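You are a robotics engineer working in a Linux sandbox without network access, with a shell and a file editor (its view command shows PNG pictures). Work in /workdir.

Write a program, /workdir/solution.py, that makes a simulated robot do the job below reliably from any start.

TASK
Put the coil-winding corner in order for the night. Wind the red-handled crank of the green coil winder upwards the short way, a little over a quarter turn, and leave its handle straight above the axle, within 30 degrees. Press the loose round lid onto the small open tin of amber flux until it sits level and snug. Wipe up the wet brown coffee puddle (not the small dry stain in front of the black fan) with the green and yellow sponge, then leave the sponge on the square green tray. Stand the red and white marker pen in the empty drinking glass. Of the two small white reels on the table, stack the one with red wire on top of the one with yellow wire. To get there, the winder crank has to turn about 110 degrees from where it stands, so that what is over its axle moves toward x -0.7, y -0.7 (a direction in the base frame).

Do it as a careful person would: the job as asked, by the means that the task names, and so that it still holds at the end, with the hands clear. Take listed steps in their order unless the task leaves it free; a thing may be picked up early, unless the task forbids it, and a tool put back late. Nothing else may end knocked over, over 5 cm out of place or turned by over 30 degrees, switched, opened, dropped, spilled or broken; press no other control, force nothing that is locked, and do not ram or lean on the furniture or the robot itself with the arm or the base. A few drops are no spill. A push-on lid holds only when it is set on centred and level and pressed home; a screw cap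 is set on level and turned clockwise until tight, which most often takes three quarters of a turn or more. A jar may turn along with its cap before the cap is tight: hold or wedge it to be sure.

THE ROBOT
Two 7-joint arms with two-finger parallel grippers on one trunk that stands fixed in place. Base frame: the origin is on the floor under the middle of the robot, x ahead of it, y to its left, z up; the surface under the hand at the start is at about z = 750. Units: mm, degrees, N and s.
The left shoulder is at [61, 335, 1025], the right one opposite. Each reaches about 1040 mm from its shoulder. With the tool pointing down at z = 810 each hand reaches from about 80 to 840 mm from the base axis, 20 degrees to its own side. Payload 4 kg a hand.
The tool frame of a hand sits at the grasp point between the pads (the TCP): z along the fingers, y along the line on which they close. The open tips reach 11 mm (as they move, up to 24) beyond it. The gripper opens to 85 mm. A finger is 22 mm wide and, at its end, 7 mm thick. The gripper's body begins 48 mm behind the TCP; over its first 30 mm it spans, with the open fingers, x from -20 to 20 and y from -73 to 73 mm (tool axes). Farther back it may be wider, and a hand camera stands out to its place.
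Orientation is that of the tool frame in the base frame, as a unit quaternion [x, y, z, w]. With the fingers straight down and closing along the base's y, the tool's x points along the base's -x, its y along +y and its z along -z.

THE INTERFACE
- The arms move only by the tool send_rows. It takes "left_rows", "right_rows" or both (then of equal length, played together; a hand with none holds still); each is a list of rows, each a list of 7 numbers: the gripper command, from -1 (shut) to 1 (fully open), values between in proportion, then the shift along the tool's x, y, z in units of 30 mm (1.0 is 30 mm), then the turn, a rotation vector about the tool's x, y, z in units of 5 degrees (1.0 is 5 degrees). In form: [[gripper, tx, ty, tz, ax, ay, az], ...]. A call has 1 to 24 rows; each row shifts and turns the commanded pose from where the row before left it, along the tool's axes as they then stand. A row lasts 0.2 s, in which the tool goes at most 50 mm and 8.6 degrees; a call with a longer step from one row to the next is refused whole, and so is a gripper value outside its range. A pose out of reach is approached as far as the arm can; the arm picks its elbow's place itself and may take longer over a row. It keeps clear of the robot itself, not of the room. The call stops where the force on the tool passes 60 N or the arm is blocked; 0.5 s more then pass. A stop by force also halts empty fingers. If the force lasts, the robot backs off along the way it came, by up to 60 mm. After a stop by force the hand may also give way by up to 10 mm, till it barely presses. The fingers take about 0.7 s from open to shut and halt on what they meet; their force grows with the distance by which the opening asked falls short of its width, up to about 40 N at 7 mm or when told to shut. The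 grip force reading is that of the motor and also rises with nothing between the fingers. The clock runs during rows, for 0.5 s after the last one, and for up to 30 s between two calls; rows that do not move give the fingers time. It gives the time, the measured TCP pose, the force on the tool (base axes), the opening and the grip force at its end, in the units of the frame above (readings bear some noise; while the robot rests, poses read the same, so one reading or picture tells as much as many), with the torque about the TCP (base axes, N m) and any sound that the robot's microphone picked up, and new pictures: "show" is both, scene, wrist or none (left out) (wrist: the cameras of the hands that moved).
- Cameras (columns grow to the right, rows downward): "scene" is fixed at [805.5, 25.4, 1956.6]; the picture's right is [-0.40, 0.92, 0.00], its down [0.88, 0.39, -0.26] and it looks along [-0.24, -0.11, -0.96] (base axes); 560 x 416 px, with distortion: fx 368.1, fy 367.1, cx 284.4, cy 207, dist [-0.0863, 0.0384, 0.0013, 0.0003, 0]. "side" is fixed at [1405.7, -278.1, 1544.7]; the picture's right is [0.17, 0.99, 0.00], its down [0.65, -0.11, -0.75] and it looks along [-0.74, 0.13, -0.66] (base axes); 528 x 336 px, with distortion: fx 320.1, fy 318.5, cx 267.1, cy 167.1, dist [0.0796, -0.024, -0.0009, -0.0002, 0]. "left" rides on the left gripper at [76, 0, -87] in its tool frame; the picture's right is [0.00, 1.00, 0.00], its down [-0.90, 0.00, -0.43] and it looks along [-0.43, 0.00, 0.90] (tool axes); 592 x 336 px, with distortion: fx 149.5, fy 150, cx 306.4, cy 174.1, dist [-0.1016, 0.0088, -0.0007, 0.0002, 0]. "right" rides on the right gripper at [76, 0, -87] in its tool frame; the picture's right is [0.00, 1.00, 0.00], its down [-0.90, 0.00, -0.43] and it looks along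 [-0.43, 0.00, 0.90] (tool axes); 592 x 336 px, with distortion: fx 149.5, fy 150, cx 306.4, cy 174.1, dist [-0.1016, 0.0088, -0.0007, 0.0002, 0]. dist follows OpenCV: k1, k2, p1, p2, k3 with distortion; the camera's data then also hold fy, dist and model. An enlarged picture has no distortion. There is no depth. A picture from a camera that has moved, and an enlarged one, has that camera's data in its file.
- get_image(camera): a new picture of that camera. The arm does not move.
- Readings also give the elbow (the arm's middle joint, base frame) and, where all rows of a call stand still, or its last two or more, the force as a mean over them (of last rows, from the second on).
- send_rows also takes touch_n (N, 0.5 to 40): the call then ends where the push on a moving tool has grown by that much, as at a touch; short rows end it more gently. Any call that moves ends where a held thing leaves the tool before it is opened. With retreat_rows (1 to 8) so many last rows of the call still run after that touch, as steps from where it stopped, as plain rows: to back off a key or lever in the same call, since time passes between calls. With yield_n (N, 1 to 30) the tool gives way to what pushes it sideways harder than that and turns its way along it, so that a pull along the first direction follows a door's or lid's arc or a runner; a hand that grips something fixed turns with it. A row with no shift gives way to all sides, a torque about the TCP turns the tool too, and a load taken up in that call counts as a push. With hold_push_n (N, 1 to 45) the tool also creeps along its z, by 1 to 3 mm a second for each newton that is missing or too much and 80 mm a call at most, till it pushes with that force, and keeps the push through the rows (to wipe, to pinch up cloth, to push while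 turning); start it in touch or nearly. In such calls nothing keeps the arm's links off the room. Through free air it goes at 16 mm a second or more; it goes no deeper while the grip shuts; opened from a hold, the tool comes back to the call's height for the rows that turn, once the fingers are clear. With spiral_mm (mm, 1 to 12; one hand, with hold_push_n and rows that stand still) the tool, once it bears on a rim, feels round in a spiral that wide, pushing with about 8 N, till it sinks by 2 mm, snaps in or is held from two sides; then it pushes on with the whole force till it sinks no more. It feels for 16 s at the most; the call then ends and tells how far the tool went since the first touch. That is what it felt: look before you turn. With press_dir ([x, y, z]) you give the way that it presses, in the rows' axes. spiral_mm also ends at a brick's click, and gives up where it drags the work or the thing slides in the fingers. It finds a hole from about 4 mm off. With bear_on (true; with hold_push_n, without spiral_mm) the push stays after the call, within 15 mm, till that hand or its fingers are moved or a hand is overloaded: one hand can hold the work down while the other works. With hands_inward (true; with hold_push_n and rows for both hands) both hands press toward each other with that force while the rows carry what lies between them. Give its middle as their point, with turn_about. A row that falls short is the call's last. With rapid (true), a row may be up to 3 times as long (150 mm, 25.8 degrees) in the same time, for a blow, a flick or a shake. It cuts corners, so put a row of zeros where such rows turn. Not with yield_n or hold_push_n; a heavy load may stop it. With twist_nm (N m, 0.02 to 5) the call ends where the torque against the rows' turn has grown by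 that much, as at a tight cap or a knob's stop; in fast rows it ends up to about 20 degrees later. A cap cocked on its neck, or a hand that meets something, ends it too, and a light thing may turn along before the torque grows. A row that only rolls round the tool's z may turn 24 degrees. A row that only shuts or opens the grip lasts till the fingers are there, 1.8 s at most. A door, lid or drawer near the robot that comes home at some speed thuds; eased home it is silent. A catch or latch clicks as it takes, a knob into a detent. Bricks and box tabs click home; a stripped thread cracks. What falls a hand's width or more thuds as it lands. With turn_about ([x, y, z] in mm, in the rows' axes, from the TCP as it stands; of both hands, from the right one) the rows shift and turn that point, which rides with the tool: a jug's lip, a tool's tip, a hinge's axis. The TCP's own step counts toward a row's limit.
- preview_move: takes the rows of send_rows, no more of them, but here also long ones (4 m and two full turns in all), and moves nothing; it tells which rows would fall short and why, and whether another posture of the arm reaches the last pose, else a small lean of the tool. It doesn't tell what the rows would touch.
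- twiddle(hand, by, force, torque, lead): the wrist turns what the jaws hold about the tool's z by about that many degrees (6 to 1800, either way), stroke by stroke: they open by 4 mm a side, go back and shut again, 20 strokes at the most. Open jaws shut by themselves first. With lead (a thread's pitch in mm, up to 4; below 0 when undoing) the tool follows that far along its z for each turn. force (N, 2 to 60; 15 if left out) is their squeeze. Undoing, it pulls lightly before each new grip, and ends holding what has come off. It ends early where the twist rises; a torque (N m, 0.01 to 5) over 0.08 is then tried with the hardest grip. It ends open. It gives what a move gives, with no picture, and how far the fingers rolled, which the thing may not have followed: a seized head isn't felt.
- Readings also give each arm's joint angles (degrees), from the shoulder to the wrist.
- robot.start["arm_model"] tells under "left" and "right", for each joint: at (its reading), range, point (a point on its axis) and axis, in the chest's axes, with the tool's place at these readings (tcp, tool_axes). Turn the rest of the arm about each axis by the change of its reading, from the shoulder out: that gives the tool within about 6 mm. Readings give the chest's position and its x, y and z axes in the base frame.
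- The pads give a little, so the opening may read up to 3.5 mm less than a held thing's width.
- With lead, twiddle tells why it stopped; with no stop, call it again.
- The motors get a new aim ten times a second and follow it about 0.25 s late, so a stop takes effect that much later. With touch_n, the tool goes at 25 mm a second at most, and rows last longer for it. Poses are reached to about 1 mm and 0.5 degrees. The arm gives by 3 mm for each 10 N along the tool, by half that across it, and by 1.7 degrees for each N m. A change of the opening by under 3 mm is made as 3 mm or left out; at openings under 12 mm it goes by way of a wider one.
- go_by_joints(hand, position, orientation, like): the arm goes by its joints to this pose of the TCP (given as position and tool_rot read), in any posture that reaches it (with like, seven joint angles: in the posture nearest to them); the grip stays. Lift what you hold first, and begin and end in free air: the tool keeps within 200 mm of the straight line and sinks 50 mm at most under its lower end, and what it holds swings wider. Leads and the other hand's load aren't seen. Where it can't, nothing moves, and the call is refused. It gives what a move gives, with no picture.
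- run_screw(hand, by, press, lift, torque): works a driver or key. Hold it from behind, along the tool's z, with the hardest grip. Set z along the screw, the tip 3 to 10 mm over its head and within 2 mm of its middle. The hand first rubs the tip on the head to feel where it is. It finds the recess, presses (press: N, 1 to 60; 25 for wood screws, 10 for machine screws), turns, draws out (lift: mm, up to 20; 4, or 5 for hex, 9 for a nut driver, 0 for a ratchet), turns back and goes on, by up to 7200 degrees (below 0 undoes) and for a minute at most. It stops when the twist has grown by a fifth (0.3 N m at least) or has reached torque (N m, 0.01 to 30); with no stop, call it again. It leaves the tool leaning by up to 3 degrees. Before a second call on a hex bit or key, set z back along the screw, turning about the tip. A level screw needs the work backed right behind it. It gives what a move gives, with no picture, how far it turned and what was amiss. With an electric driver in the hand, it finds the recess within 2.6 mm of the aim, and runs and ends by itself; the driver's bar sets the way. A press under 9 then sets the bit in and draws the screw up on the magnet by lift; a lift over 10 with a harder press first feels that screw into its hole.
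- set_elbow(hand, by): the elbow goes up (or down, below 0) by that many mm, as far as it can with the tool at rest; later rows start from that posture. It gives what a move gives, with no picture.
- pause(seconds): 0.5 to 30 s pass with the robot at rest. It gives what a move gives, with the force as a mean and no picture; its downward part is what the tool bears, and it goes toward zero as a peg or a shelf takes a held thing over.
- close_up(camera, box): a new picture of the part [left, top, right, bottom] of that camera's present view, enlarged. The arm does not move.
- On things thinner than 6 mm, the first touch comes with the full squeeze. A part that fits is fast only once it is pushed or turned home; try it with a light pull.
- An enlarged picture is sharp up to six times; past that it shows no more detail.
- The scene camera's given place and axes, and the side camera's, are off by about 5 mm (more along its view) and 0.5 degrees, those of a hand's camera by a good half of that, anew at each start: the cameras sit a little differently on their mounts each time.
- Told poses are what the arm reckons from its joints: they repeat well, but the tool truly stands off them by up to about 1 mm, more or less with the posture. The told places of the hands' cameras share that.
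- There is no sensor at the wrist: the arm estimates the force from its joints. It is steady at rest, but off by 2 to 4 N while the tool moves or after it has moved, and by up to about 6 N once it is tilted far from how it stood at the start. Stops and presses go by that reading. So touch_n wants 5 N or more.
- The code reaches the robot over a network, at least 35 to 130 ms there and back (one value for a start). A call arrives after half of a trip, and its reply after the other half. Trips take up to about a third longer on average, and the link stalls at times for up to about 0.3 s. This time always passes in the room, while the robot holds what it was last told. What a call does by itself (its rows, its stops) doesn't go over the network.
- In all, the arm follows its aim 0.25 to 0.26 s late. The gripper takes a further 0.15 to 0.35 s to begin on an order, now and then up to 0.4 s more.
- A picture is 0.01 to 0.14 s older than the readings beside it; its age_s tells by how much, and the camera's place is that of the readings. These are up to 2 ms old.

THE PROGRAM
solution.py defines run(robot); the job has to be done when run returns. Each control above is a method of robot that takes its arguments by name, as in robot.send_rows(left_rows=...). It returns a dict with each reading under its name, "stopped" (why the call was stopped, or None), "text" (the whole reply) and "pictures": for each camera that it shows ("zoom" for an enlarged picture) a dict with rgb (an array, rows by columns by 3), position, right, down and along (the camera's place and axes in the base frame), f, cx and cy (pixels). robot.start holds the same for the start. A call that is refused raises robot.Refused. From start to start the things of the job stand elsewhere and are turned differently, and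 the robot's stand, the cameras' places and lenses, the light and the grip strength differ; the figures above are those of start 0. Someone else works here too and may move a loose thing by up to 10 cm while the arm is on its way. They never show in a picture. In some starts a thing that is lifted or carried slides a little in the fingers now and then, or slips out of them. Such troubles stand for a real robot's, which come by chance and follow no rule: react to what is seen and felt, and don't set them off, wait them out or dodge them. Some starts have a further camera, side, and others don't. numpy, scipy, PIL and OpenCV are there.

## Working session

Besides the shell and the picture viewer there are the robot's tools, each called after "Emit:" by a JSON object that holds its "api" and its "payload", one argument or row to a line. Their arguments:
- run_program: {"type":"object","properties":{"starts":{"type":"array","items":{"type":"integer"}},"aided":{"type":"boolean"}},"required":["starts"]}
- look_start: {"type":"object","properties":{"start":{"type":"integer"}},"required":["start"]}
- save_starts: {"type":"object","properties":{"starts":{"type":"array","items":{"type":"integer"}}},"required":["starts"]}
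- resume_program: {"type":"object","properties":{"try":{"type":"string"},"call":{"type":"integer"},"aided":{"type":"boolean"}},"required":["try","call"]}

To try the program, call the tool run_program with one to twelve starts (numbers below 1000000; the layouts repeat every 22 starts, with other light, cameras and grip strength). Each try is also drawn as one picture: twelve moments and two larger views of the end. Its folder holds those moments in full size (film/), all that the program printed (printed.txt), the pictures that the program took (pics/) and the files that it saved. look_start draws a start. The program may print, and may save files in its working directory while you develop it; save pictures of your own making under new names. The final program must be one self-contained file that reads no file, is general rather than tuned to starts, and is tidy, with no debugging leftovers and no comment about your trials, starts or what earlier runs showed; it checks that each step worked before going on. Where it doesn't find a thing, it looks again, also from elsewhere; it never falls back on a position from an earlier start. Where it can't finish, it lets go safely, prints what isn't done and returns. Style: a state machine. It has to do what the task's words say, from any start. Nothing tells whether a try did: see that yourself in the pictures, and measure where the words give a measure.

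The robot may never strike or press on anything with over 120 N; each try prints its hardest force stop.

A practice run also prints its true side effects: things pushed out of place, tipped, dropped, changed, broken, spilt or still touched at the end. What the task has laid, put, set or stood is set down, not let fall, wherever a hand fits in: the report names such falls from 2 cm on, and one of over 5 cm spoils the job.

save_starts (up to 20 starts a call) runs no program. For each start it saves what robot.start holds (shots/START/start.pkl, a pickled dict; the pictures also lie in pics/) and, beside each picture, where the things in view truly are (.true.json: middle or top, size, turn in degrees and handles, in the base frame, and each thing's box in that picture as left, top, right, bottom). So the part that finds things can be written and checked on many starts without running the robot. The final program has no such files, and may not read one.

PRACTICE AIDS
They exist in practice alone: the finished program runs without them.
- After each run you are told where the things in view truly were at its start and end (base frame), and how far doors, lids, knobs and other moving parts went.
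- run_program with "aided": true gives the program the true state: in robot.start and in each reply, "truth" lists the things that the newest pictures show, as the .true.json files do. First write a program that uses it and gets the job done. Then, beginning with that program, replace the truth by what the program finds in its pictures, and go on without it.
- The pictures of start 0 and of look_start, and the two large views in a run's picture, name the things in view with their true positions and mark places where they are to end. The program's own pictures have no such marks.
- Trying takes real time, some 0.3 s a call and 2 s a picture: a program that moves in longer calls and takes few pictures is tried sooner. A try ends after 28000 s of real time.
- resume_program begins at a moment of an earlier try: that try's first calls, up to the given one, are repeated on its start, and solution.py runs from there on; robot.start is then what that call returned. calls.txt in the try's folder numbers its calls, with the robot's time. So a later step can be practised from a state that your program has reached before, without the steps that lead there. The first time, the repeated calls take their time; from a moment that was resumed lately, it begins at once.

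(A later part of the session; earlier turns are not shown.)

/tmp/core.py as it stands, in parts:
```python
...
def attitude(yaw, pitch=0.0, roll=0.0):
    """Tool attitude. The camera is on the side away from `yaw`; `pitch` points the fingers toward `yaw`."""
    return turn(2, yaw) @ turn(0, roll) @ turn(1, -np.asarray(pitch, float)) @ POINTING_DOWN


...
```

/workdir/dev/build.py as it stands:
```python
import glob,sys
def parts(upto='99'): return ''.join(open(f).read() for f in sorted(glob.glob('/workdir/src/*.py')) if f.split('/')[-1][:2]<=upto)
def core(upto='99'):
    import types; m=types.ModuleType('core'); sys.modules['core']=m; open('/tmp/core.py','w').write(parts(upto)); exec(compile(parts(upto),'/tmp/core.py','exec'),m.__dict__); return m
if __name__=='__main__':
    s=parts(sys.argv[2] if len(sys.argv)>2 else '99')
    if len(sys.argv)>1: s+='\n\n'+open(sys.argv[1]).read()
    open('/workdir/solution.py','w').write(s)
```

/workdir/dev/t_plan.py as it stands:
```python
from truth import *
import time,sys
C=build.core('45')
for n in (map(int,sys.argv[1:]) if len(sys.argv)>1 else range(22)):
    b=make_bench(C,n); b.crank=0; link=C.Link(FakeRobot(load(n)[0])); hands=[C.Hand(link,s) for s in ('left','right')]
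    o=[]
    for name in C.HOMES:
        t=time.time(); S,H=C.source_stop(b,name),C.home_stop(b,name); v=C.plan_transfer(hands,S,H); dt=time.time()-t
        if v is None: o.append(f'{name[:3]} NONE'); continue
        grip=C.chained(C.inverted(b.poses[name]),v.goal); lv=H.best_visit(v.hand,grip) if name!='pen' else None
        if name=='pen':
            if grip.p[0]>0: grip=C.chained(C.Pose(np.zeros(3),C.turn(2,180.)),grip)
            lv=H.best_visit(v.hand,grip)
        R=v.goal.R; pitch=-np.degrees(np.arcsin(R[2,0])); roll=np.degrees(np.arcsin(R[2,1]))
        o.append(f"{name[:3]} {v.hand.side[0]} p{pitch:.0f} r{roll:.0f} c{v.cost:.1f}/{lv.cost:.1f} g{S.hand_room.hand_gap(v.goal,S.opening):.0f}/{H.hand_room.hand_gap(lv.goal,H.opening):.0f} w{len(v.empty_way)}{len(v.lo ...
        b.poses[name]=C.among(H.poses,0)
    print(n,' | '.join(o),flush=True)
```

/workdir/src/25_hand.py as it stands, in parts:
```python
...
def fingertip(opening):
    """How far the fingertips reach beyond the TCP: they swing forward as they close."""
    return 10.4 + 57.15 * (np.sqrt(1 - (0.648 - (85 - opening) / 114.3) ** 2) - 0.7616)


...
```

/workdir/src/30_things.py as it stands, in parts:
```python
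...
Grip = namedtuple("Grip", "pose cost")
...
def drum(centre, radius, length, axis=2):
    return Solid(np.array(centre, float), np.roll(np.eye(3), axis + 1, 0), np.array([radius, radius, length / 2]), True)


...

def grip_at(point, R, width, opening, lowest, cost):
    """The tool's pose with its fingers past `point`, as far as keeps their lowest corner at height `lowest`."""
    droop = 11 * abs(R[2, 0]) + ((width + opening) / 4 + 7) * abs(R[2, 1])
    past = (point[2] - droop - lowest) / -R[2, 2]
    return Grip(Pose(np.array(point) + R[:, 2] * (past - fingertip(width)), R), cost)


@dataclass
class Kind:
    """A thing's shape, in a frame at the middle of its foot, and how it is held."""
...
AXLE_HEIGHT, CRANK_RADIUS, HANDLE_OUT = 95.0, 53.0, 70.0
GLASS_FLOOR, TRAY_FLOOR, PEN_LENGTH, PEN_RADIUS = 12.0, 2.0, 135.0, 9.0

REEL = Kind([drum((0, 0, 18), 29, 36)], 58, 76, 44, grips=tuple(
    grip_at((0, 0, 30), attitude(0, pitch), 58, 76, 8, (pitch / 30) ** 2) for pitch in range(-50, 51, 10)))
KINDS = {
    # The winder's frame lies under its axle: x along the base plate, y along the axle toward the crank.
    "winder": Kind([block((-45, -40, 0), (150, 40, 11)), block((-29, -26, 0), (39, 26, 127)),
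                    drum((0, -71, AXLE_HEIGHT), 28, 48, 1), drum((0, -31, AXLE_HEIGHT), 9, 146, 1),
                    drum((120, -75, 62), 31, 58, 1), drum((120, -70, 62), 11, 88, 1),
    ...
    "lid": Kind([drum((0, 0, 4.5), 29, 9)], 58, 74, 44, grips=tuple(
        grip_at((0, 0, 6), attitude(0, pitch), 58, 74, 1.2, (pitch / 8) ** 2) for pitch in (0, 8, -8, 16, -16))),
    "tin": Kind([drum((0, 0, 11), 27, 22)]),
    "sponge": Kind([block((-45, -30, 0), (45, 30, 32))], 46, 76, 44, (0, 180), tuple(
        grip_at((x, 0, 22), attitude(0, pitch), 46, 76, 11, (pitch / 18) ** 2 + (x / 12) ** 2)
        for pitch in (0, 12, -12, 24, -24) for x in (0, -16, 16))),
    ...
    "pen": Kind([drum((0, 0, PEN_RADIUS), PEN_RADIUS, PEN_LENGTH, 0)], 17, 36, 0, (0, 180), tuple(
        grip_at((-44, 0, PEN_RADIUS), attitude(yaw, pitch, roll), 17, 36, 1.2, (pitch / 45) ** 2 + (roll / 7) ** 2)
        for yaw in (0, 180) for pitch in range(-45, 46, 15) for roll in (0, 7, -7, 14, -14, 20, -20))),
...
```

```bash
cd /workdir
cd src; python3 - <<'EOF'
s=open('30_things.py').read()
old=s[s.index('def grip_at('):s.index('@dataclass\nclass Kind')]
new='''def grip_at(point, R, width, past, cost):
    """The tool's pose when the fingers, shut to `width`, reach `past` mm beyond `point`."""
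    return Grip(Pose(np.array(point) + R[:, 2] * (past - fingertip(width)), R), cost)


def low_grip(point, R, width, lowest, cost):
    """A grip that reaches as far past `point` as keeps the fingers' lowest corner at the height `lowest`."""
    droop = 11 * abs(R[2, 0]) + (width / 2 + 9) * abs(R[2, 1])
    return grip_at(point, R, width, (point[2] - droop - lowest) / -R[2, 2], cost)


'''
s=s.replace(old,new)
old=s[s.index('REEL = Kind('):s.index('KINDS = {')]
new='''REEL = Kind([drum((0, 0, 18), 29, 36)], 58, 72, 44, tuple(range(0, 360, 10)), tuple(
    grip_at((0, 0, 35), attitude(0, pitch), 58, past, (pitch / 35) ** 2 + (24 - past) / 14)
    for pitch in range(-70, 51, 10) for past in (24, 11) if past == 24 or abs(pitch) >= 30))
'''
s=s.replace(old,new)
s=s.replace("grip_at((0, 0, 6), attitude(0, pitch), 58, 74, 1.2,","low_grip((0, 0, 6), attitude(0, pitch), 58, 1.2,")
s=s.replace("grip_at((x, 0, 22), attitude(0, pitch), 46, 76, 11,","low_grip((x, 0, 22), attitude(0, pitch), 46, 11,")
s=s.replace("grip_at((-44, 0, PEN_RADIUS), attitude(yaw, pitch, roll), 17, 36, 1.2,","low_grip((-44, 0, PEN_RADIUS), attitude(yaw, pitch, roll), 17, 1.2,")
s=s.replace("drum((0, -71, AXLE_HEIGHT), 28, 48, 1), drum((0, -31, AXLE_HEIGHT), 9, 146, 1),","drum((0, -49, AXLE_HEIGHT), 28, 4, 1), drum((0, -93, AXLE_HEIGHT), 28, 4, 1),\n                    drum((0, -31, AXLE_HEIGHT), 10, 146, 1),")
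open('30_things.py','w').write(s)
EOF
cd ../dev; python3 t_plan.py 8 12 16 18 21 3 17 | sed 's/lid.*| red/red/'
```

```text
8 red r p-70 r0 c2.8/0.7 g7/48 w11 1s
12 red r p-70 r0 c4.0/0.4 g5/48 w11 1s
16 red l p-70 r0 c12.7/0.4 g3/48 w11 0s
18 red l p20 r0 c3.0/2.3 g8/10 w11 1s
21 red r p-60 r0 c1.3/0.5 g14/51 w11 2s
3 red l p-30 r0 c0.2/1.4 g26/11 w11 0s
17 red l p-40 r0 c0.6/0.8 g38/15 w11 1s
```

```bash
cd /workdir; ls; ls dev src runs; wc -l src/*
```

```text
dev
pics
runs
shots
solution.py
src
start0
view
dev:
__pycache__
build.py
common.py
lay.py
rect.py
t_plan.py
truth.py
xp.py
xp2.py
zs.py

runs:
003_start0
004_start20
005_start6
006_start6
007_start9

src:
00_head.py
10_geometry.py
20_arm.py
25_hand.py
30_things.py
40_plans.py
   12 src/00_head.py
  100 src/10_geometry.py
   69 src/20_arm.py
  165 src/25_hand.py
  160 src/30_things.py
  143 src/40_plans.py
  649 total
```

```bash
cd /workdir; cat src/00_head.py src/10_geometry.py src/20_arm.py src/25_hand.py
```

```text
"""Puts the coil-winding corner in order: crank up, lid on, puddle wiped, pen in the glass, reels stacked."""
from collections import namedtuple
from dataclasses import dataclass, replace

import cv2
import numpy as np
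from scipy import ndimage, optimize
from scipy.spatial.transform import Rotation

# Lengths are in mm, angles in degrees, forces in N; places are in the base frame.
TABLE = 750.0
UP = np.array([0.0, 0.0, 1.0])


# ---------------------------------------------------------------- geometry

Pose = namedtuple("Pose", "p R")
POINTING_DOWN = np.diag([-1.0, 1.0, -1.0])


def wrap(angle):
    return (angle + 180.0) % 360.0 - 180.0


def heading(vector):
    return np.degrees(np.arctan2(vector[..., 1], vector[..., 0]))


def level(angle):
    """The level unit vector with this heading."""
    angle = np.radians(angle)
    return np.stack([np.cos(angle), np.sin(angle), np.zeros_like(angle)], -1)


def at_height(place, z):
    return np.array([place[0], place[1], z], float)


def apart(a, b):
    """Distance over the table."""
    return float(np.hypot(a[0] - b[0], a[1] - b[1]))


def turn(axis, angle):
    """Rotation matrices about the x, y or z axis (0, 1, 2), for any array of angles."""
    angle = np.radians(angle)
    i, j = (axis + 1) % 3, (axis + 2) % 3
    matrix = np.zeros(np.shape(angle) + (3, 3))
    matrix[..., axis, axis] = 1.0
    matrix[..., i, i] = matrix[..., j, j] = np.cos(angle)
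    matrix[..., j, i] = np.sin(angle)
    matrix[..., i, j] = -np.sin(angle)
    return matrix


def attitude(yaw, pitch=0.0, roll=0.0):
    """Tool attitude. The camera is on the side away from `yaw`; `pitch` points the fingers toward `yaw`."""
    return turn(2, yaw) @ turn(0, roll) @ turn(1, -np.asarray(pitch, float)) @ POINTING_DOWN


def lean_and_spin(R):
    """Splits an attitude into its lean from straight down (a rotation vector) and its spin."""
    x, y, z = R[:, 2]
    side = np.hypot(x, y)
    lean = np.array([y, -x, 0.0]) * (np.arctan2(side, -z) / max(side, 1e-9))
    upright = Rotation.from_rotvec(-lean).as_matrix() @ R @ POINTING_DOWN
    return lean, heading(upright[:, 0])


def angle_between(a, b):
    return np.degrees(Rotation.from_matrix(a.T @ b).magnitude())


def shifted(pose, by):
    return Pose(pose.p + by, pose.R)


def between(start, goal, step, twist, extra_spin=0.0):
    """Poses on the straight way to `goal`, at most `step` mm and `twist` degrees apart."""
    (lean, spin), (goal_lean, goal_spin) = lean_and_spin(start.R), lean_and_spin(goal.R)
    spin_by = wrap(goal_spin - spin) + extra_spin
    swing = abs(spin_by) + np.degrees(np.linalg.norm(goal_lean - lean))
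    count = int(max(1, np.ceil(np.linalg.norm(goal.p - start.p) / step), np.ceil(swing / twist)))
    return [Pose(start.p + k * (goal.p - start.p),
                 Rotation.from_rotvec(lean + k * (goal_lean - lean)).as_matrix() @ attitude(spin + k * spin_by))
            for k in np.arange(1, count + 1) / count]


def placed(pose, points):
    """Points given in the frame of a pose (or of n poses), in the frame around it."""
    return pose.p[..., None, :] + points @ pose.R.swapaxes(-1, -2)


def chained(a, b):
    return Pose(a.p + (a.R @ b.p[..., None])[..., 0], a.R @ b.R)


def inverted(pose):
    R = pose.R.swapaxes(-1, -2)
    return Pose(-(R @ pose.p[..., None])[..., 0], R)


def stacked(poses):
    return Pose(np.array([pose.p for pose in poses]), np.array([pose.R for pose in poses]))


def among(poses, index):
    return Pose(poses.p[index], poses.R[index])


def standing(place, yaw=0.0, z=TABLE):
    return Pose(at_height(place, z), turn(2, yaw))


# ---------------------------------------------------------------- the arms

class Linkage:
    """Closed-form kinematics of one arm, near enough to judge reach and to name a posture."""

    SWIVELS = np.arange(-75.0, 76.0, 15.0)

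    def __init__(self, model, chest):
        axes = np.array(model["axis"], float)
        points = np.vstack([model["point"], model["tcp"]]).astype(float)
        tool = np.array(model["tool_axes"], float).T
        for j, angle in enumerate(model["at"]):
            back = Rotation.from_rotvec(-np.radians(angle) * axes[j] / np.linalg.norm(axes[j])).as_matrix()
            axes[j + 1:] = axes[j + 1:] @ back.T
            points[j + 1:] = (points[j + 1:] - points[j]) @ back.T + points[j]
            tool = back @ tool
        self.signs = np.sign(axes.sum(1))
        self.tool = tool
        self.shoulder = np.array(chest) + points[1]
        self.upper, self.fore, self.hand = np.diff(points[[1, 3, 5, 7], 2])
        self.low, self.high = np.array(model["range"], float).T

    def postures(self, p, R):
        """For poses (n): joint angles (n, k, 7) of k ways to hold elbow and wrist, and their strain (n, k)."""
        reach = p - self.hand * R[:, :, 2] - self.shoulder
        span = np.linalg.norm(reach, axis=1)
        line = reach / span[:, None]
        cos_elbow = (span ** 2 - self.upper ** 2 - self.fore ** 2) / (2 * self.upper * self.fore)
        bend = np.arccos(np.clip(cos_elbow, -1, 1))
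        rise = np.arctan2(self.fore * np.sin(bend), self.upper + self.fore * np.cos(bend))[:, None, None]
        side = np.cross(UP, line)
        side /= np.linalg.norm(side, axis=1, keepdims=True) + 1e-9
        swivel = np.radians(self.SWIVELS)[None, :, None]
        out = np.cos(swivel) * np.cross(line, side)[:, None] + np.sin(swivel) * side[:, None]
        upper = np.cos(rise) * line[:, None] + np.sin(rise) * out
        hinge = np.cross(out, line[:, None])
        upper_frame = np.stack([np.cross(hinge, upper), hinge, upper], -1)
        q4 = np.broadcast_to(np.degrees(bend)[:, None], upper.shape[:2])
        wrist_frame = (upper_frame @ turn(1, q4)).swapaxes(-1, -2) @ (R @ self.tool.T)[:, None]
        q = np.stack([*self._zyz(upper_frame), q4, *self._zyz(wrist_frame)], -1)
        flipped = q * [1, 1, 1, 1, 1, -1, 1] + [0, 0, 0, 0, 180, 0, 180]
        q = wrap(np.concatenate([q, flipped], 1) * self.signs)
        room = np.minimum(q - self.low, self.high - q)
        elbow_height = np.tile(self.upper * upper[..., 2], 2)
        strain = (np.clip(1 - room / [35, 25, 35, 22, 35, 20, 35], 0, 1) ** 2).sum(-1) * 3
        strain += np.clip(1 - np.abs(q[..., 5]) / 30, 0, 1) * 2 + (np.tile(self.SWIVELS, 2) / 60) ** 2
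        strain += np.clip(1 - elbow_height / 120, 0, 2)
        strain[(room < [8, 6, 8, 5, 8, 4, 8]).any(-1) | (elbow_height < 0)] = np.inf
        return q, strain

    @staticmethod
    def _zyz(M):
        return (heading(M[..., 2]), np.degrees(np.arccos(np.clip(M[..., 2, 2], -1, 1))),
                np.degrees(np.arctan2(M[..., 2, 1], -M[..., 2, 0])))

    def best_postures(self, stations):
        """The easiest way to pass through a series of poses, each given for n plans, without changing posture.

        Returns the joint angles at the first pose (n, 7) and the strain (n), which is infinite if out of reach.
        """
        ways = [self.postures(*station) for station in stations]
        strain = np.max([way[1] for way in ways], 0)
        for (before, _), (after, _) in zip(ways, ways[1:]):
            strain[np.abs(after - before).max(-1) > 90] = np.inf
        pick = strain.argmin(1)
        each = np.arange(len(pick))
        return ways[0][0][each, pick], strain[each, pick]


class Setback(Exception):
    """A step did not work out."""


class Slipped(Setback):
    """What the hand carried has left it."""


class Link:
    """The robot, and the last readings that it sent."""

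    def __init__(self, robot):
        self.robot = robot
        self.readings = robot.start

    def call(self, control, **arguments):
        try:
            reply = getattr(self.robot, control)(**arguments)
        except self.robot.Refused as refusal:
            raise Setback(f"{control} was refused: {refusal}") from refusal
        if "left_position" in reply:
            self.readings = reply
        return reply


def fingertip(opening):
    """How far the fingertips reach beyond the TCP: they swing forward as they close."""
    return 10.4 + 57.15 * (np.sqrt(1 - (0.648 - (85 - opening) / 114.3) ** 2) - 0.7616)


PAD_BALLS = 18


def hand_balls(opening):
    """The hand and wrist as balls (x, y, z, radius) in the tool frame; the pads come first."""
    tip, half = fingertip(opening), opening / 2
    knuckle = np.array([48 + opening / 13, -64 - opening / 3.5])
    joint = np.array([half + 18, tip - 48])
    pad = [(x, half + 3.5, tip - 4, 4) for x in (-7, 0, 7)]
    pad += [(x, half + 6.5, tip - back, 7) for x in (-4.5, 4.5) for back in (13, 23, 33)]
    link = [(0, *(joint + k * (knuckle - joint)), 14) for k in (0, 0.33, 0.66, 1)]
    link += [(x, half + 2, tip - 45, 8) for x in (-12, 12)]
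    link += [(0, 22, -68, 21), (0, 12, -92, 30), (58, 24, -155, 25)]
    mirror = np.array([1, -1, 1, 1])
    body = [(0, 0, -68, 21), (-40, 0, -94, 20), (-40, 0, -112, 20), (81, 0, -98, 23), (55, 0, -114, 14)]
    body += [(0, 0, z, 40) for z in range(-120, -290, -27)] + [(0, 0, -310, 52)]
    return np.vstack([pad, pad * mirror, link, link * mirror, body])


@dataclass
class Load:
    """What a hand carries, and the pose that it has in the tool frame."""
    name: str
    pose: Pose


class Hand:
    """One arm with its gripper."""

    def __init__(self, link, side):
        start = link.robot.start
        self.link, self.side = link, side
        self.linkage = Linkage(start["arm_model"][side], start["chest position"])
        self.opening = self.width
        self.load = None

    def reading(self, name):
        return np.array(self.link.readings[f"{self.side}_{name}"], float)

    @property
    def pose(self):
        return Pose(self.reading("position"), Rotation.from_quat(self.reading("tool_rot")).as_matrix())

    @property
    def joints(self):
        return self.reading("joint angles")

    @property
    def width(self):
        return float(self.reading("grip_width"))

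    def rows(self, poses):
        grip = float(np.clip(self.opening / 42.5 - 1, -1, 1))
        here, rows = self.pose, []
        for pose in poses:
            shift = here.R.T @ (pose.p - here.p) / 30
            twist = Rotation.from_matrix(here.R.T @ pose.R).as_rotvec(degrees=True) / 5
            rows.append([grip, *shift.tolist(), *twist.tolist()])
            here = pose
        return rows

    def path(self, goals, step, twist=7.0):
        poses = [self.pose]
        for goal in goals:
            poses += between(poses[-1], goal, step, twist)
        return poses[1:]

    def play(self, poses, **options):
        """Goes through closely spaced poses. Returns whether the move was stopped on its way."""
        rows = self.rows(poses)
        for first in range(0, len(rows), 24):
            reply = self.link.call("send_rows", **{f"{self.side}_rows": rows[first:first + 24]}, **options)
            self.check_load()
            if reply["stopped"]:
                return True
        return False

    def check_load(self):
        if self.load and not KINDS[self.load.name].held_at(self.width):
            name, self.load = self.load.name, None
            raise Slipped(f"the {name} slipped out of the fingers")

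    def move(self, *goals, step=25.0, within=2.5):
        """Goes through free air, and makes up for what it falls short by."""
        for _ in range(3):
            if self.play(self.path(goals, step)) and "left the tool" not in self.link.readings["stopped"]:
                raise Setback(f"the {self.side} hand met something")
            miss = np.linalg.norm(self.pose.p - goals[-1].p)
            if miss < within and angle_between(self.pose.R, goals[-1].R) < 1.5:
                return
            goals = goals[-1:]
        if miss > 8:
            raise Setback(f"the {self.side} hand fell short")

    def feel(self, *goals, force=7.0, step=4.0):
        """Goes slowly until it arrives or touches something. Returns whether it touched."""
        return self.play(self.path(goals, step), touch_n=force)

    def set_opening(self, opening):
        self.opening = opening
        for _ in range(2):
            if not self.play([self.pose]):
                break

    def reaches(self, poses):
        """Whether the robot says that the arm can follow these closely spaced poses."""
        keep = np.unique(np.linspace(0, len(poses) - 1, 24).round().astype(int))
        rows = self.rows([poses[i] for i in keep])
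        return "fall short" not in self.link.call("preview_move", **{f"{self.side}_rows": rows})["text"]

    def follows(self, poses):
        """Whether the arm can follow these poses from its present posture, well inside its joints' ranges."""
        q, strain = self.linkage.postures(*stacked(poses))
        gap = np.where(np.isfinite(strain[0]), np.abs(q[0] - self.joints).max(-1), np.inf)
        alive = gap < min(gap.min() + 15, 70)
        for before, after, easy in zip(q, q[1:], strain[1:] < 6):
            alive = (np.abs(before[alive][:, None] - after).max(-1) < 50).any(0) & easy
        return bool(alive.any())

    def swing_to(self, goal, posture):
        """Changes posture by the joints, high over the table."""
        self.link.call("go_by_joints", hand=self.side, position=goal.p.tolist(),
                       orientation=Rotation.from_matrix(goal.R).as_quat().tolist(), like=posture.tolist())
        self.check_load()

    def raised(self, pose, height):
        """This pose brought up to a height, and drawn toward the shoulder as far as the arm needs for that."""
        p = at_height(pose.p, max(pose.p[2], height))
        x, y, z = p - self.linkage.hand * pose.R[:, 2] - self.linkage.shoulder
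        out, longest = np.hypot(x, y), self.linkage.upper + self.linkage.fore - 15
        if p[2] > pose.p[2]:
            p -= np.array([x, y, 0]) / out * max(0, out - np.sqrt(max(longest ** 2 - z ** 2, 0)))
        return Pose(p, pose.R)
```

```bash
cd /workdir; cat src/30_things.py src/40_plans.py
```

```text
# ---------------------------------------------------------------- the things and the room between them

Solid = namedtuple("Solid", "centre R half round")
Grip = namedtuple("Grip", "pose cost")


def block(low, high):
    low, high = np.array(low, float), np.array(high, float)
    return Solid((low + high) / 2, np.eye(3), (high - low) / 2, False)


def drum(centre, radius, length, axis=2):
    return Solid(np.array(centre, float), np.roll(np.eye(3), axis + 1, 0), np.array([radius, radius, length / 2]), True)


def solid_at(pose, solid):
    return solid._replace(centre=pose.p + pose.R @ solid.centre, R=pose.R @ solid.R)


def solid_distance(solid, points):
    local = np.abs((points - solid.centre) @ solid.R)
    if solid.round:
        over = np.stack([np.hypot(local[..., 0], local[..., 1]), local[..., 2]], -1) - solid.half[1:]
    else:
        over = local - solid.half
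    return np.linalg.norm(np.maximum(over, 0), axis=-1) + np.minimum(over.max(-1), 0)


def solid_points(solid):
    """Points on the edges of a solid, at most some 20 mm apart."""
    x, y, z = (np.linspace(-half, half, int(half / 10) + 2) for half in solid.half)
    if solid.round:
        ring = solid.half[0] * level(np.linspace(0, 360, int(solid.half[0] / 3) + 4, endpoint=False))
        local = (ring + z[:, None, None] * UP).reshape(-1, 3)
    else:
        local = np.stack(np.meshgrid(x, y, z), -1).reshape(-1, 3)
        local = local[(np.abs(local) > solid.half - 0.01).sum(1) >= 2]
    return solid.centre + local @ solid.R.T


def grip_at(point, R, width, past, cost):
    """The tool's pose when the fingers, shut to `width`, reach `past` mm beyond `point`."""
    return Grip(Pose(np.array(point) + R[:, 2] * (past - fingertip(width)), R), cost)


def low_grip(point, R, width, lowest, cost):
    """A grip that reaches as far past `point` as keeps the fingers' lowest corner at the height `lowest`."""
    droop = 11 * abs(R[2, 0]) + (width / 2 + 9) * abs(R[2, 1])
    return grip_at(point, R, width, (point[2] - droop - lowest) / -R[2, 2], cost)


@dataclass
class Kind:
    """A thing's shape, in a frame at the middle of its foot, and how it is held."""
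    solids: list
    width: float = 0.0
    opening: float = 0.0
    squeeze: float = 0.0
    alike: tuple = tuple(range(0, 360, 15))
    grips: tuple = ()

    @property
    def height(self):
        return self.points[:, 2].max()

    @property
    def points(self):
        return np.vstack([solid_points(solid) for solid in self.solids])

    def held_at(self, width):
        return self.width - 9 < width < self.width + 6


AXLE_HEIGHT, CRANK_RADIUS, HANDLE_OUT = 95.0, 53.0, 70.0
GLASS_FLOOR, TRAY_FLOOR, PEN_LENGTH, PEN_RADIUS = 12.0, 2.0, 135.0, 9.0

REEL = Kind([drum((0, 0, 18), 29, 36)], 58, 72, 44, tuple(range(0, 360, 10)), tuple(
    grip_at((0, 0, 35), attitude(0, pitch), 58, past, (pitch / 35) ** 2 + (24 - past) / 14)
    for pitch in range(-70, 51, 10) for past in (24, 11) if past == 24 or abs(pitch) >= 30))
KINDS = {
    # The winder's frame lies under its axle: x along the base plate, y along the axle toward the crank.
    "winder": Kind([block((-45, -40, 0), (150, 40, 11)), block((-29, -26, 0), (39, 26, 127)),
                    drum((0, -49, AXLE_HEIGHT), 28, 4, 1), drum((0, -93, AXLE_HEIGHT), 28, 4, 1),
                    drum((0, -31, AXLE_HEIGHT), 10, 146, 1),
                    drum((120, -75, 62), 31, 58, 1), drum((120, -70, 62), 11, 88, 1),
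                    block((110, -40, 0), (130, -30, 72))], alike=(0,)),
    "lid": Kind([drum((0, 0, 4.5), 29, 9)], 58, 74, 44, grips=tuple(
        low_grip((0, 0, 6), attitude(0, pitch), 58, 1.2, (pitch / 8) ** 2) for pitch in (0, 8, -8, 16, -16))),
    "tin": Kind([drum((0, 0, 11), 27, 22)]),
    "sponge": Kind([block((-45, -30, 0), (45, 30, 32))], 46, 76, 44, (0, 180), tuple(
        low_grip((x, 0, 22), attitude(0, pitch), 46, 11, (pitch / 18) ** 2 + (x / 12) ** 2)
        for pitch in (0, 12, -12, 24, -24) for x in (0, -16, 16))),
    "tray": Kind([block((-50, -50, 0), (50, 50, 20))], alike=(0, 90, 180, 270)),
    # The pen is held near its -x end, so that its +x end goes into the glass.
    "pen": Kind([drum((0, 0, PEN_RADIUS), PEN_RADIUS, PEN_LENGTH, 0)], 17, 36, 0, (0, 180), tuple(
        low_grip((-44, 0, PEN_RADIUS), attitude(yaw, pitch, roll), 17, 1.2, (pitch / 45) ** 2 + (roll / 7) ** 2)
        for yaw in (0, 180) for pitch in range(-45, 46, 15) for roll in (0, 7, -7, 14, -14, 20, -20))),
    "glass": Kind([drum((0, 0, 46), 40, 92)]),
    "red reel": REEL,
    "yellow reel": REEL,
}


def handle_place(crank):
    """The middle of the crank's handle in the winder's frame; `crank` is its angle from straight up toward +x."""
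    angle = np.radians(crank)
    return np.array([CRANK_RADIUS * np.sin(angle), HANDLE_OUT, AXLE_HEIGHT + CRANK_RADIUS * np.cos(angle)])


def crank_solids(crank):
    about_axle = Pose(AXLE_HEIGHT * UP, turn(1, crank))
    return [solid_at(about_axle, block((-8, 33, -8), (8, 41, CRANK_RADIUS + 8))),
            drum(handle_place(crank), 9, 58, 1)]


class Room:
    """What the hands have to keep clear of: some solids, the clutter on the bench, and the table."""

    def __init__(self, solids, clutter):
        self.solids, self.clutter = solids, clutter

    def distance(self, points):
        nearest = self.clutter.distance(points)
        low, high = points.reshape(-1, 3).min(0), points.reshape(-1, 3).max(0)
        for solid in self.solids:
            if np.linalg.norm(solid.centre - np.clip(solid.centre, low, high)) < np.linalg.norm(solid.half) + 80:
                nearest = np.minimum(nearest, solid_distance(solid, points))
        return nearest

    def hand_gap(self, poses, opening):
        """For each tool pose, the smallest gap around the hand. Only the pads may come close to the table."""
        balls = hand_balls(opening)
        points = placed(poses, balls[:, :3])
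        gaps = self.distance(points)
        gaps[..., PAD_BALLS:] = np.minimum(gaps[..., PAD_BALLS:], points[..., PAD_BALLS:, 2] - TABLE)
        return (gaps - balls[:, 3]).min(-1)

    def load_gap(self, poses, load):
        return self.distance(placed(chained(poses, load.pose), KINDS[load.name].points)).min(-1)


class Bench:
    """What is known about where the things are."""

    def __init__(self, shoulders):
        self.poses = {}
        self.crank = None
        self.wet = None
        self.clutter = None
        self.arm_bases = [drum(at_height(shoulder, 900), 60, 360) for shoulder in shoulders]

    def solids(self, name):
        own = KINDS[name].solids + (crank_solids(self.crank) if name == "winder" else [])
        return [solid_at(self.poses[name], solid) for solid in own]

    def room(self, *without):
        solids = [solid for name in self.poses if name not in without for solid in self.solids(name)]
        return Room(solids + self.arm_bases, self.clutter)


# ---------------------------------------------------------------- plans

@dataclass
class Visit:
    """A working pose, with the ways (offsets from it, outward) for the empty and for the loaded hand."""
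    hand: Hand
    goal: Pose
    empty_way: np.ndarray
    loaded_way: np.ndarray
    posture: np.ndarray
    cost: float

    def along(self, way):
        return [shifted(self.goal, offset) for offset in way]


def tightness(gap):
    """The cost of a gap: none if it is wide, and rising steeply as it closes."""
    return np.where(gap > -1, (np.maximum(20 - gap, 0) / 11) ** 2 + np.maximum(5 - gap, 0) * 1.5, np.inf)


def filled_in(way, step=14.0):
    corners = np.vstack([np.zeros(3), way])
    return np.vstack([np.linspace(a, b, int(np.linalg.norm(b - a) / step) + 2) for a, b in zip(corners, corners[1:])])


def ways_out(R, rise, loaded, sideways):
    """Ways to leave a working pose, with their costs. Open fingers can only slide along the thing between them."""
    ways = [([rise * UP], 0.0 if loaded else 0.3)]
    if not loaded or sideways:
        ways.append(([-rise * R[:, 2]], 0.3 if loaded else 0.0))
    if sideways:
        along_pads = heading(R[:, 1]) + 90
        for angle in (range(0, 360, 45) if loaded else (0, 180)):
            out = 62 * level(along_pads + angle) + 7 * UP
            ways.append(([7 * UP, out, out + (rise - 7) * UP], 0.8))
    return [(np.array(way), cost) for way, cost in ways]


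class Stop:
    """A place where a thing is taken or left: the poses that it may have there, and what is in the way."""

    def __init__(self, name, poses, hand_room, load_room, rise, sideways=False, opening=None):
        self.name, self.kind, self.poses = name, KINDS[name], poses
        self.hand_room, self.load_room = hand_room, load_room
        self.rise, self.sideways = rise, sideways
        self.opening = opening or self.kind.opening

    def rough_costs(self, hand, grip):
        """The tool poses for this grip, with costs that leave out the ways in and out."""
        goals = chained(self.poses, grip)
        q, costs = hand.linkage.best_postures([goals])
        costs += np.abs(q - hand.joints).max(1) / 250
        fit = np.isfinite(costs)
        if fit.any():
            costs[fit] += tightness(self.hand_room.hand_gap(among(goals, fit), self.opening))
        return goals, costs

    def best_visit(self, hand, grip):
        goals, costs = self.rough_costs(hand, grip)
        best = None
        for i in costs.argsort():
            if not costs[i] < (best.cost if best else np.inf):
                break
            visit = self.visit(hand, among(goals, i), Load(self.name, inverted(grip)))
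            if np.isfinite(visit.cost) and (best is None or visit.cost < best.cost):
                best = visit
        return best

    def visit(self, hand, goal, load):
        empty_way, empty_cost = self.best_way(hand, goal, None)
        loaded_way, loaded_cost = self.best_way(hand, goal, load)
        stations = [stacked([shifted(goal, offset)]) for offset in (empty_way[-1], 0, loaded_way[-1])]
        (posture,), (strain,) = hand.linkage.best_postures(stations)
        cost = strain + empty_cost + loaded_cost / 2 + np.abs(posture - hand.joints).max() / 250
        return Visit(hand, goal, empty_way, loaded_way, posture, cost)

    def best_way(self, hand, goal, load):
        ways = ways_out(goal.R, self.rise if load else 90.0, bool(load), self.sideways)
        ends = stacked([shifted(goal, way[-1]) for way, _ in ways])
        costs = hand.linkage.best_postures([ends])[1] / 4
        for i, (way, cost) in enumerate(ways):
            if np.isfinite(costs[i]):
                poses = Pose(goal.p + filled_in(way), goal.R)
                gap = self.hand_room.hand_gap(poses, self.kind.width if load else self.opening).min()
                if load:
                    # A load may stand close to its neighbours; it only must not come closer still.
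                    gaps = self.load_room.load_gap(poses, load)
                    gap = min(gap, gaps.min() + max(0.0, 8 - gaps[0]))
                costs[i] += cost + tightness(gap)
        return ways[costs.argmin()][0], costs.min()


def plan_transfer(hands, source, target, other_cost=None):
    """Chooses the hand and the grip that suit both ends. Returns the visit that takes the thing."""
    options = []
    for hand in hands:
        for grip in source.kind.grips:
            bound = grip.cost + source.rough_costs(hand, grip.pose)[1].min()
            if np.isfinite(bound):
                options.append((bound + target.rough_costs(hand, grip.pose)[1].min(), hand, grip))
    best, best_cost = None, np.inf
    for bound, hand, grip in sorted(options, key=lambda option: option[0]):
        if not bound < best_cost:
            break
        take = source.best_visit(hand, grip.pose)
        leave = take and target.best_visit(hand, grip.pose)
        if leave:
            cost = grip.cost + take.cost + leave.cost + (other_cost(hand, grip.pose) if other_cost else 0.0)
            if cost < best_cost:
                best, best_cost = take, cost
    return best


def turned_alike(name, pose):
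    """All poses in which the thing would lie there just the same."""
    turns = turn(2, np.array(KINDS[name].alike, float))
    return Pose(np.tile(pose.p, (len(turns), 1)), pose.R @ turns)


def source_stop(bench, name):
    room = bench.room(name)
    return Stop(name, turned_alike(name, bench.poses[name]), room, room, 60.0, sideways=True)


HOMES = {"lid": "tin", "sponge": "tray", "pen": "glass", "red reel": "yellow reel"}


def home_stop(bench, name):
    """Where the job wants this thing."""
    home = HOMES[name]
    pose = bench.poses[home]
    load_room = bench.room(name, home)
    if name == "sponge":
        poses = turned_alike(home, shifted(pose, TRAY_FLOOR * UP))
        return Stop(name, poses, load_room, load_room, 55.0, opening=66.0)
    if name == "pen":
        upright = Pose(np.array([-PEN_RADIUS, 0, GLASS_FLOOR + PEN_LENGTH / 2]), turn(1, 90.0))
        return Stop(name, chained(turned_alike(home, pose), upright), bench.room(name), load_room, 110.0, opening=50.0)
    poses = turned_alike(home, shifted(pose, KINDS[home].height * UP))
    return Stop(name, poses, load_room, load_room, 40.0, sideways=name == "red reel")
```

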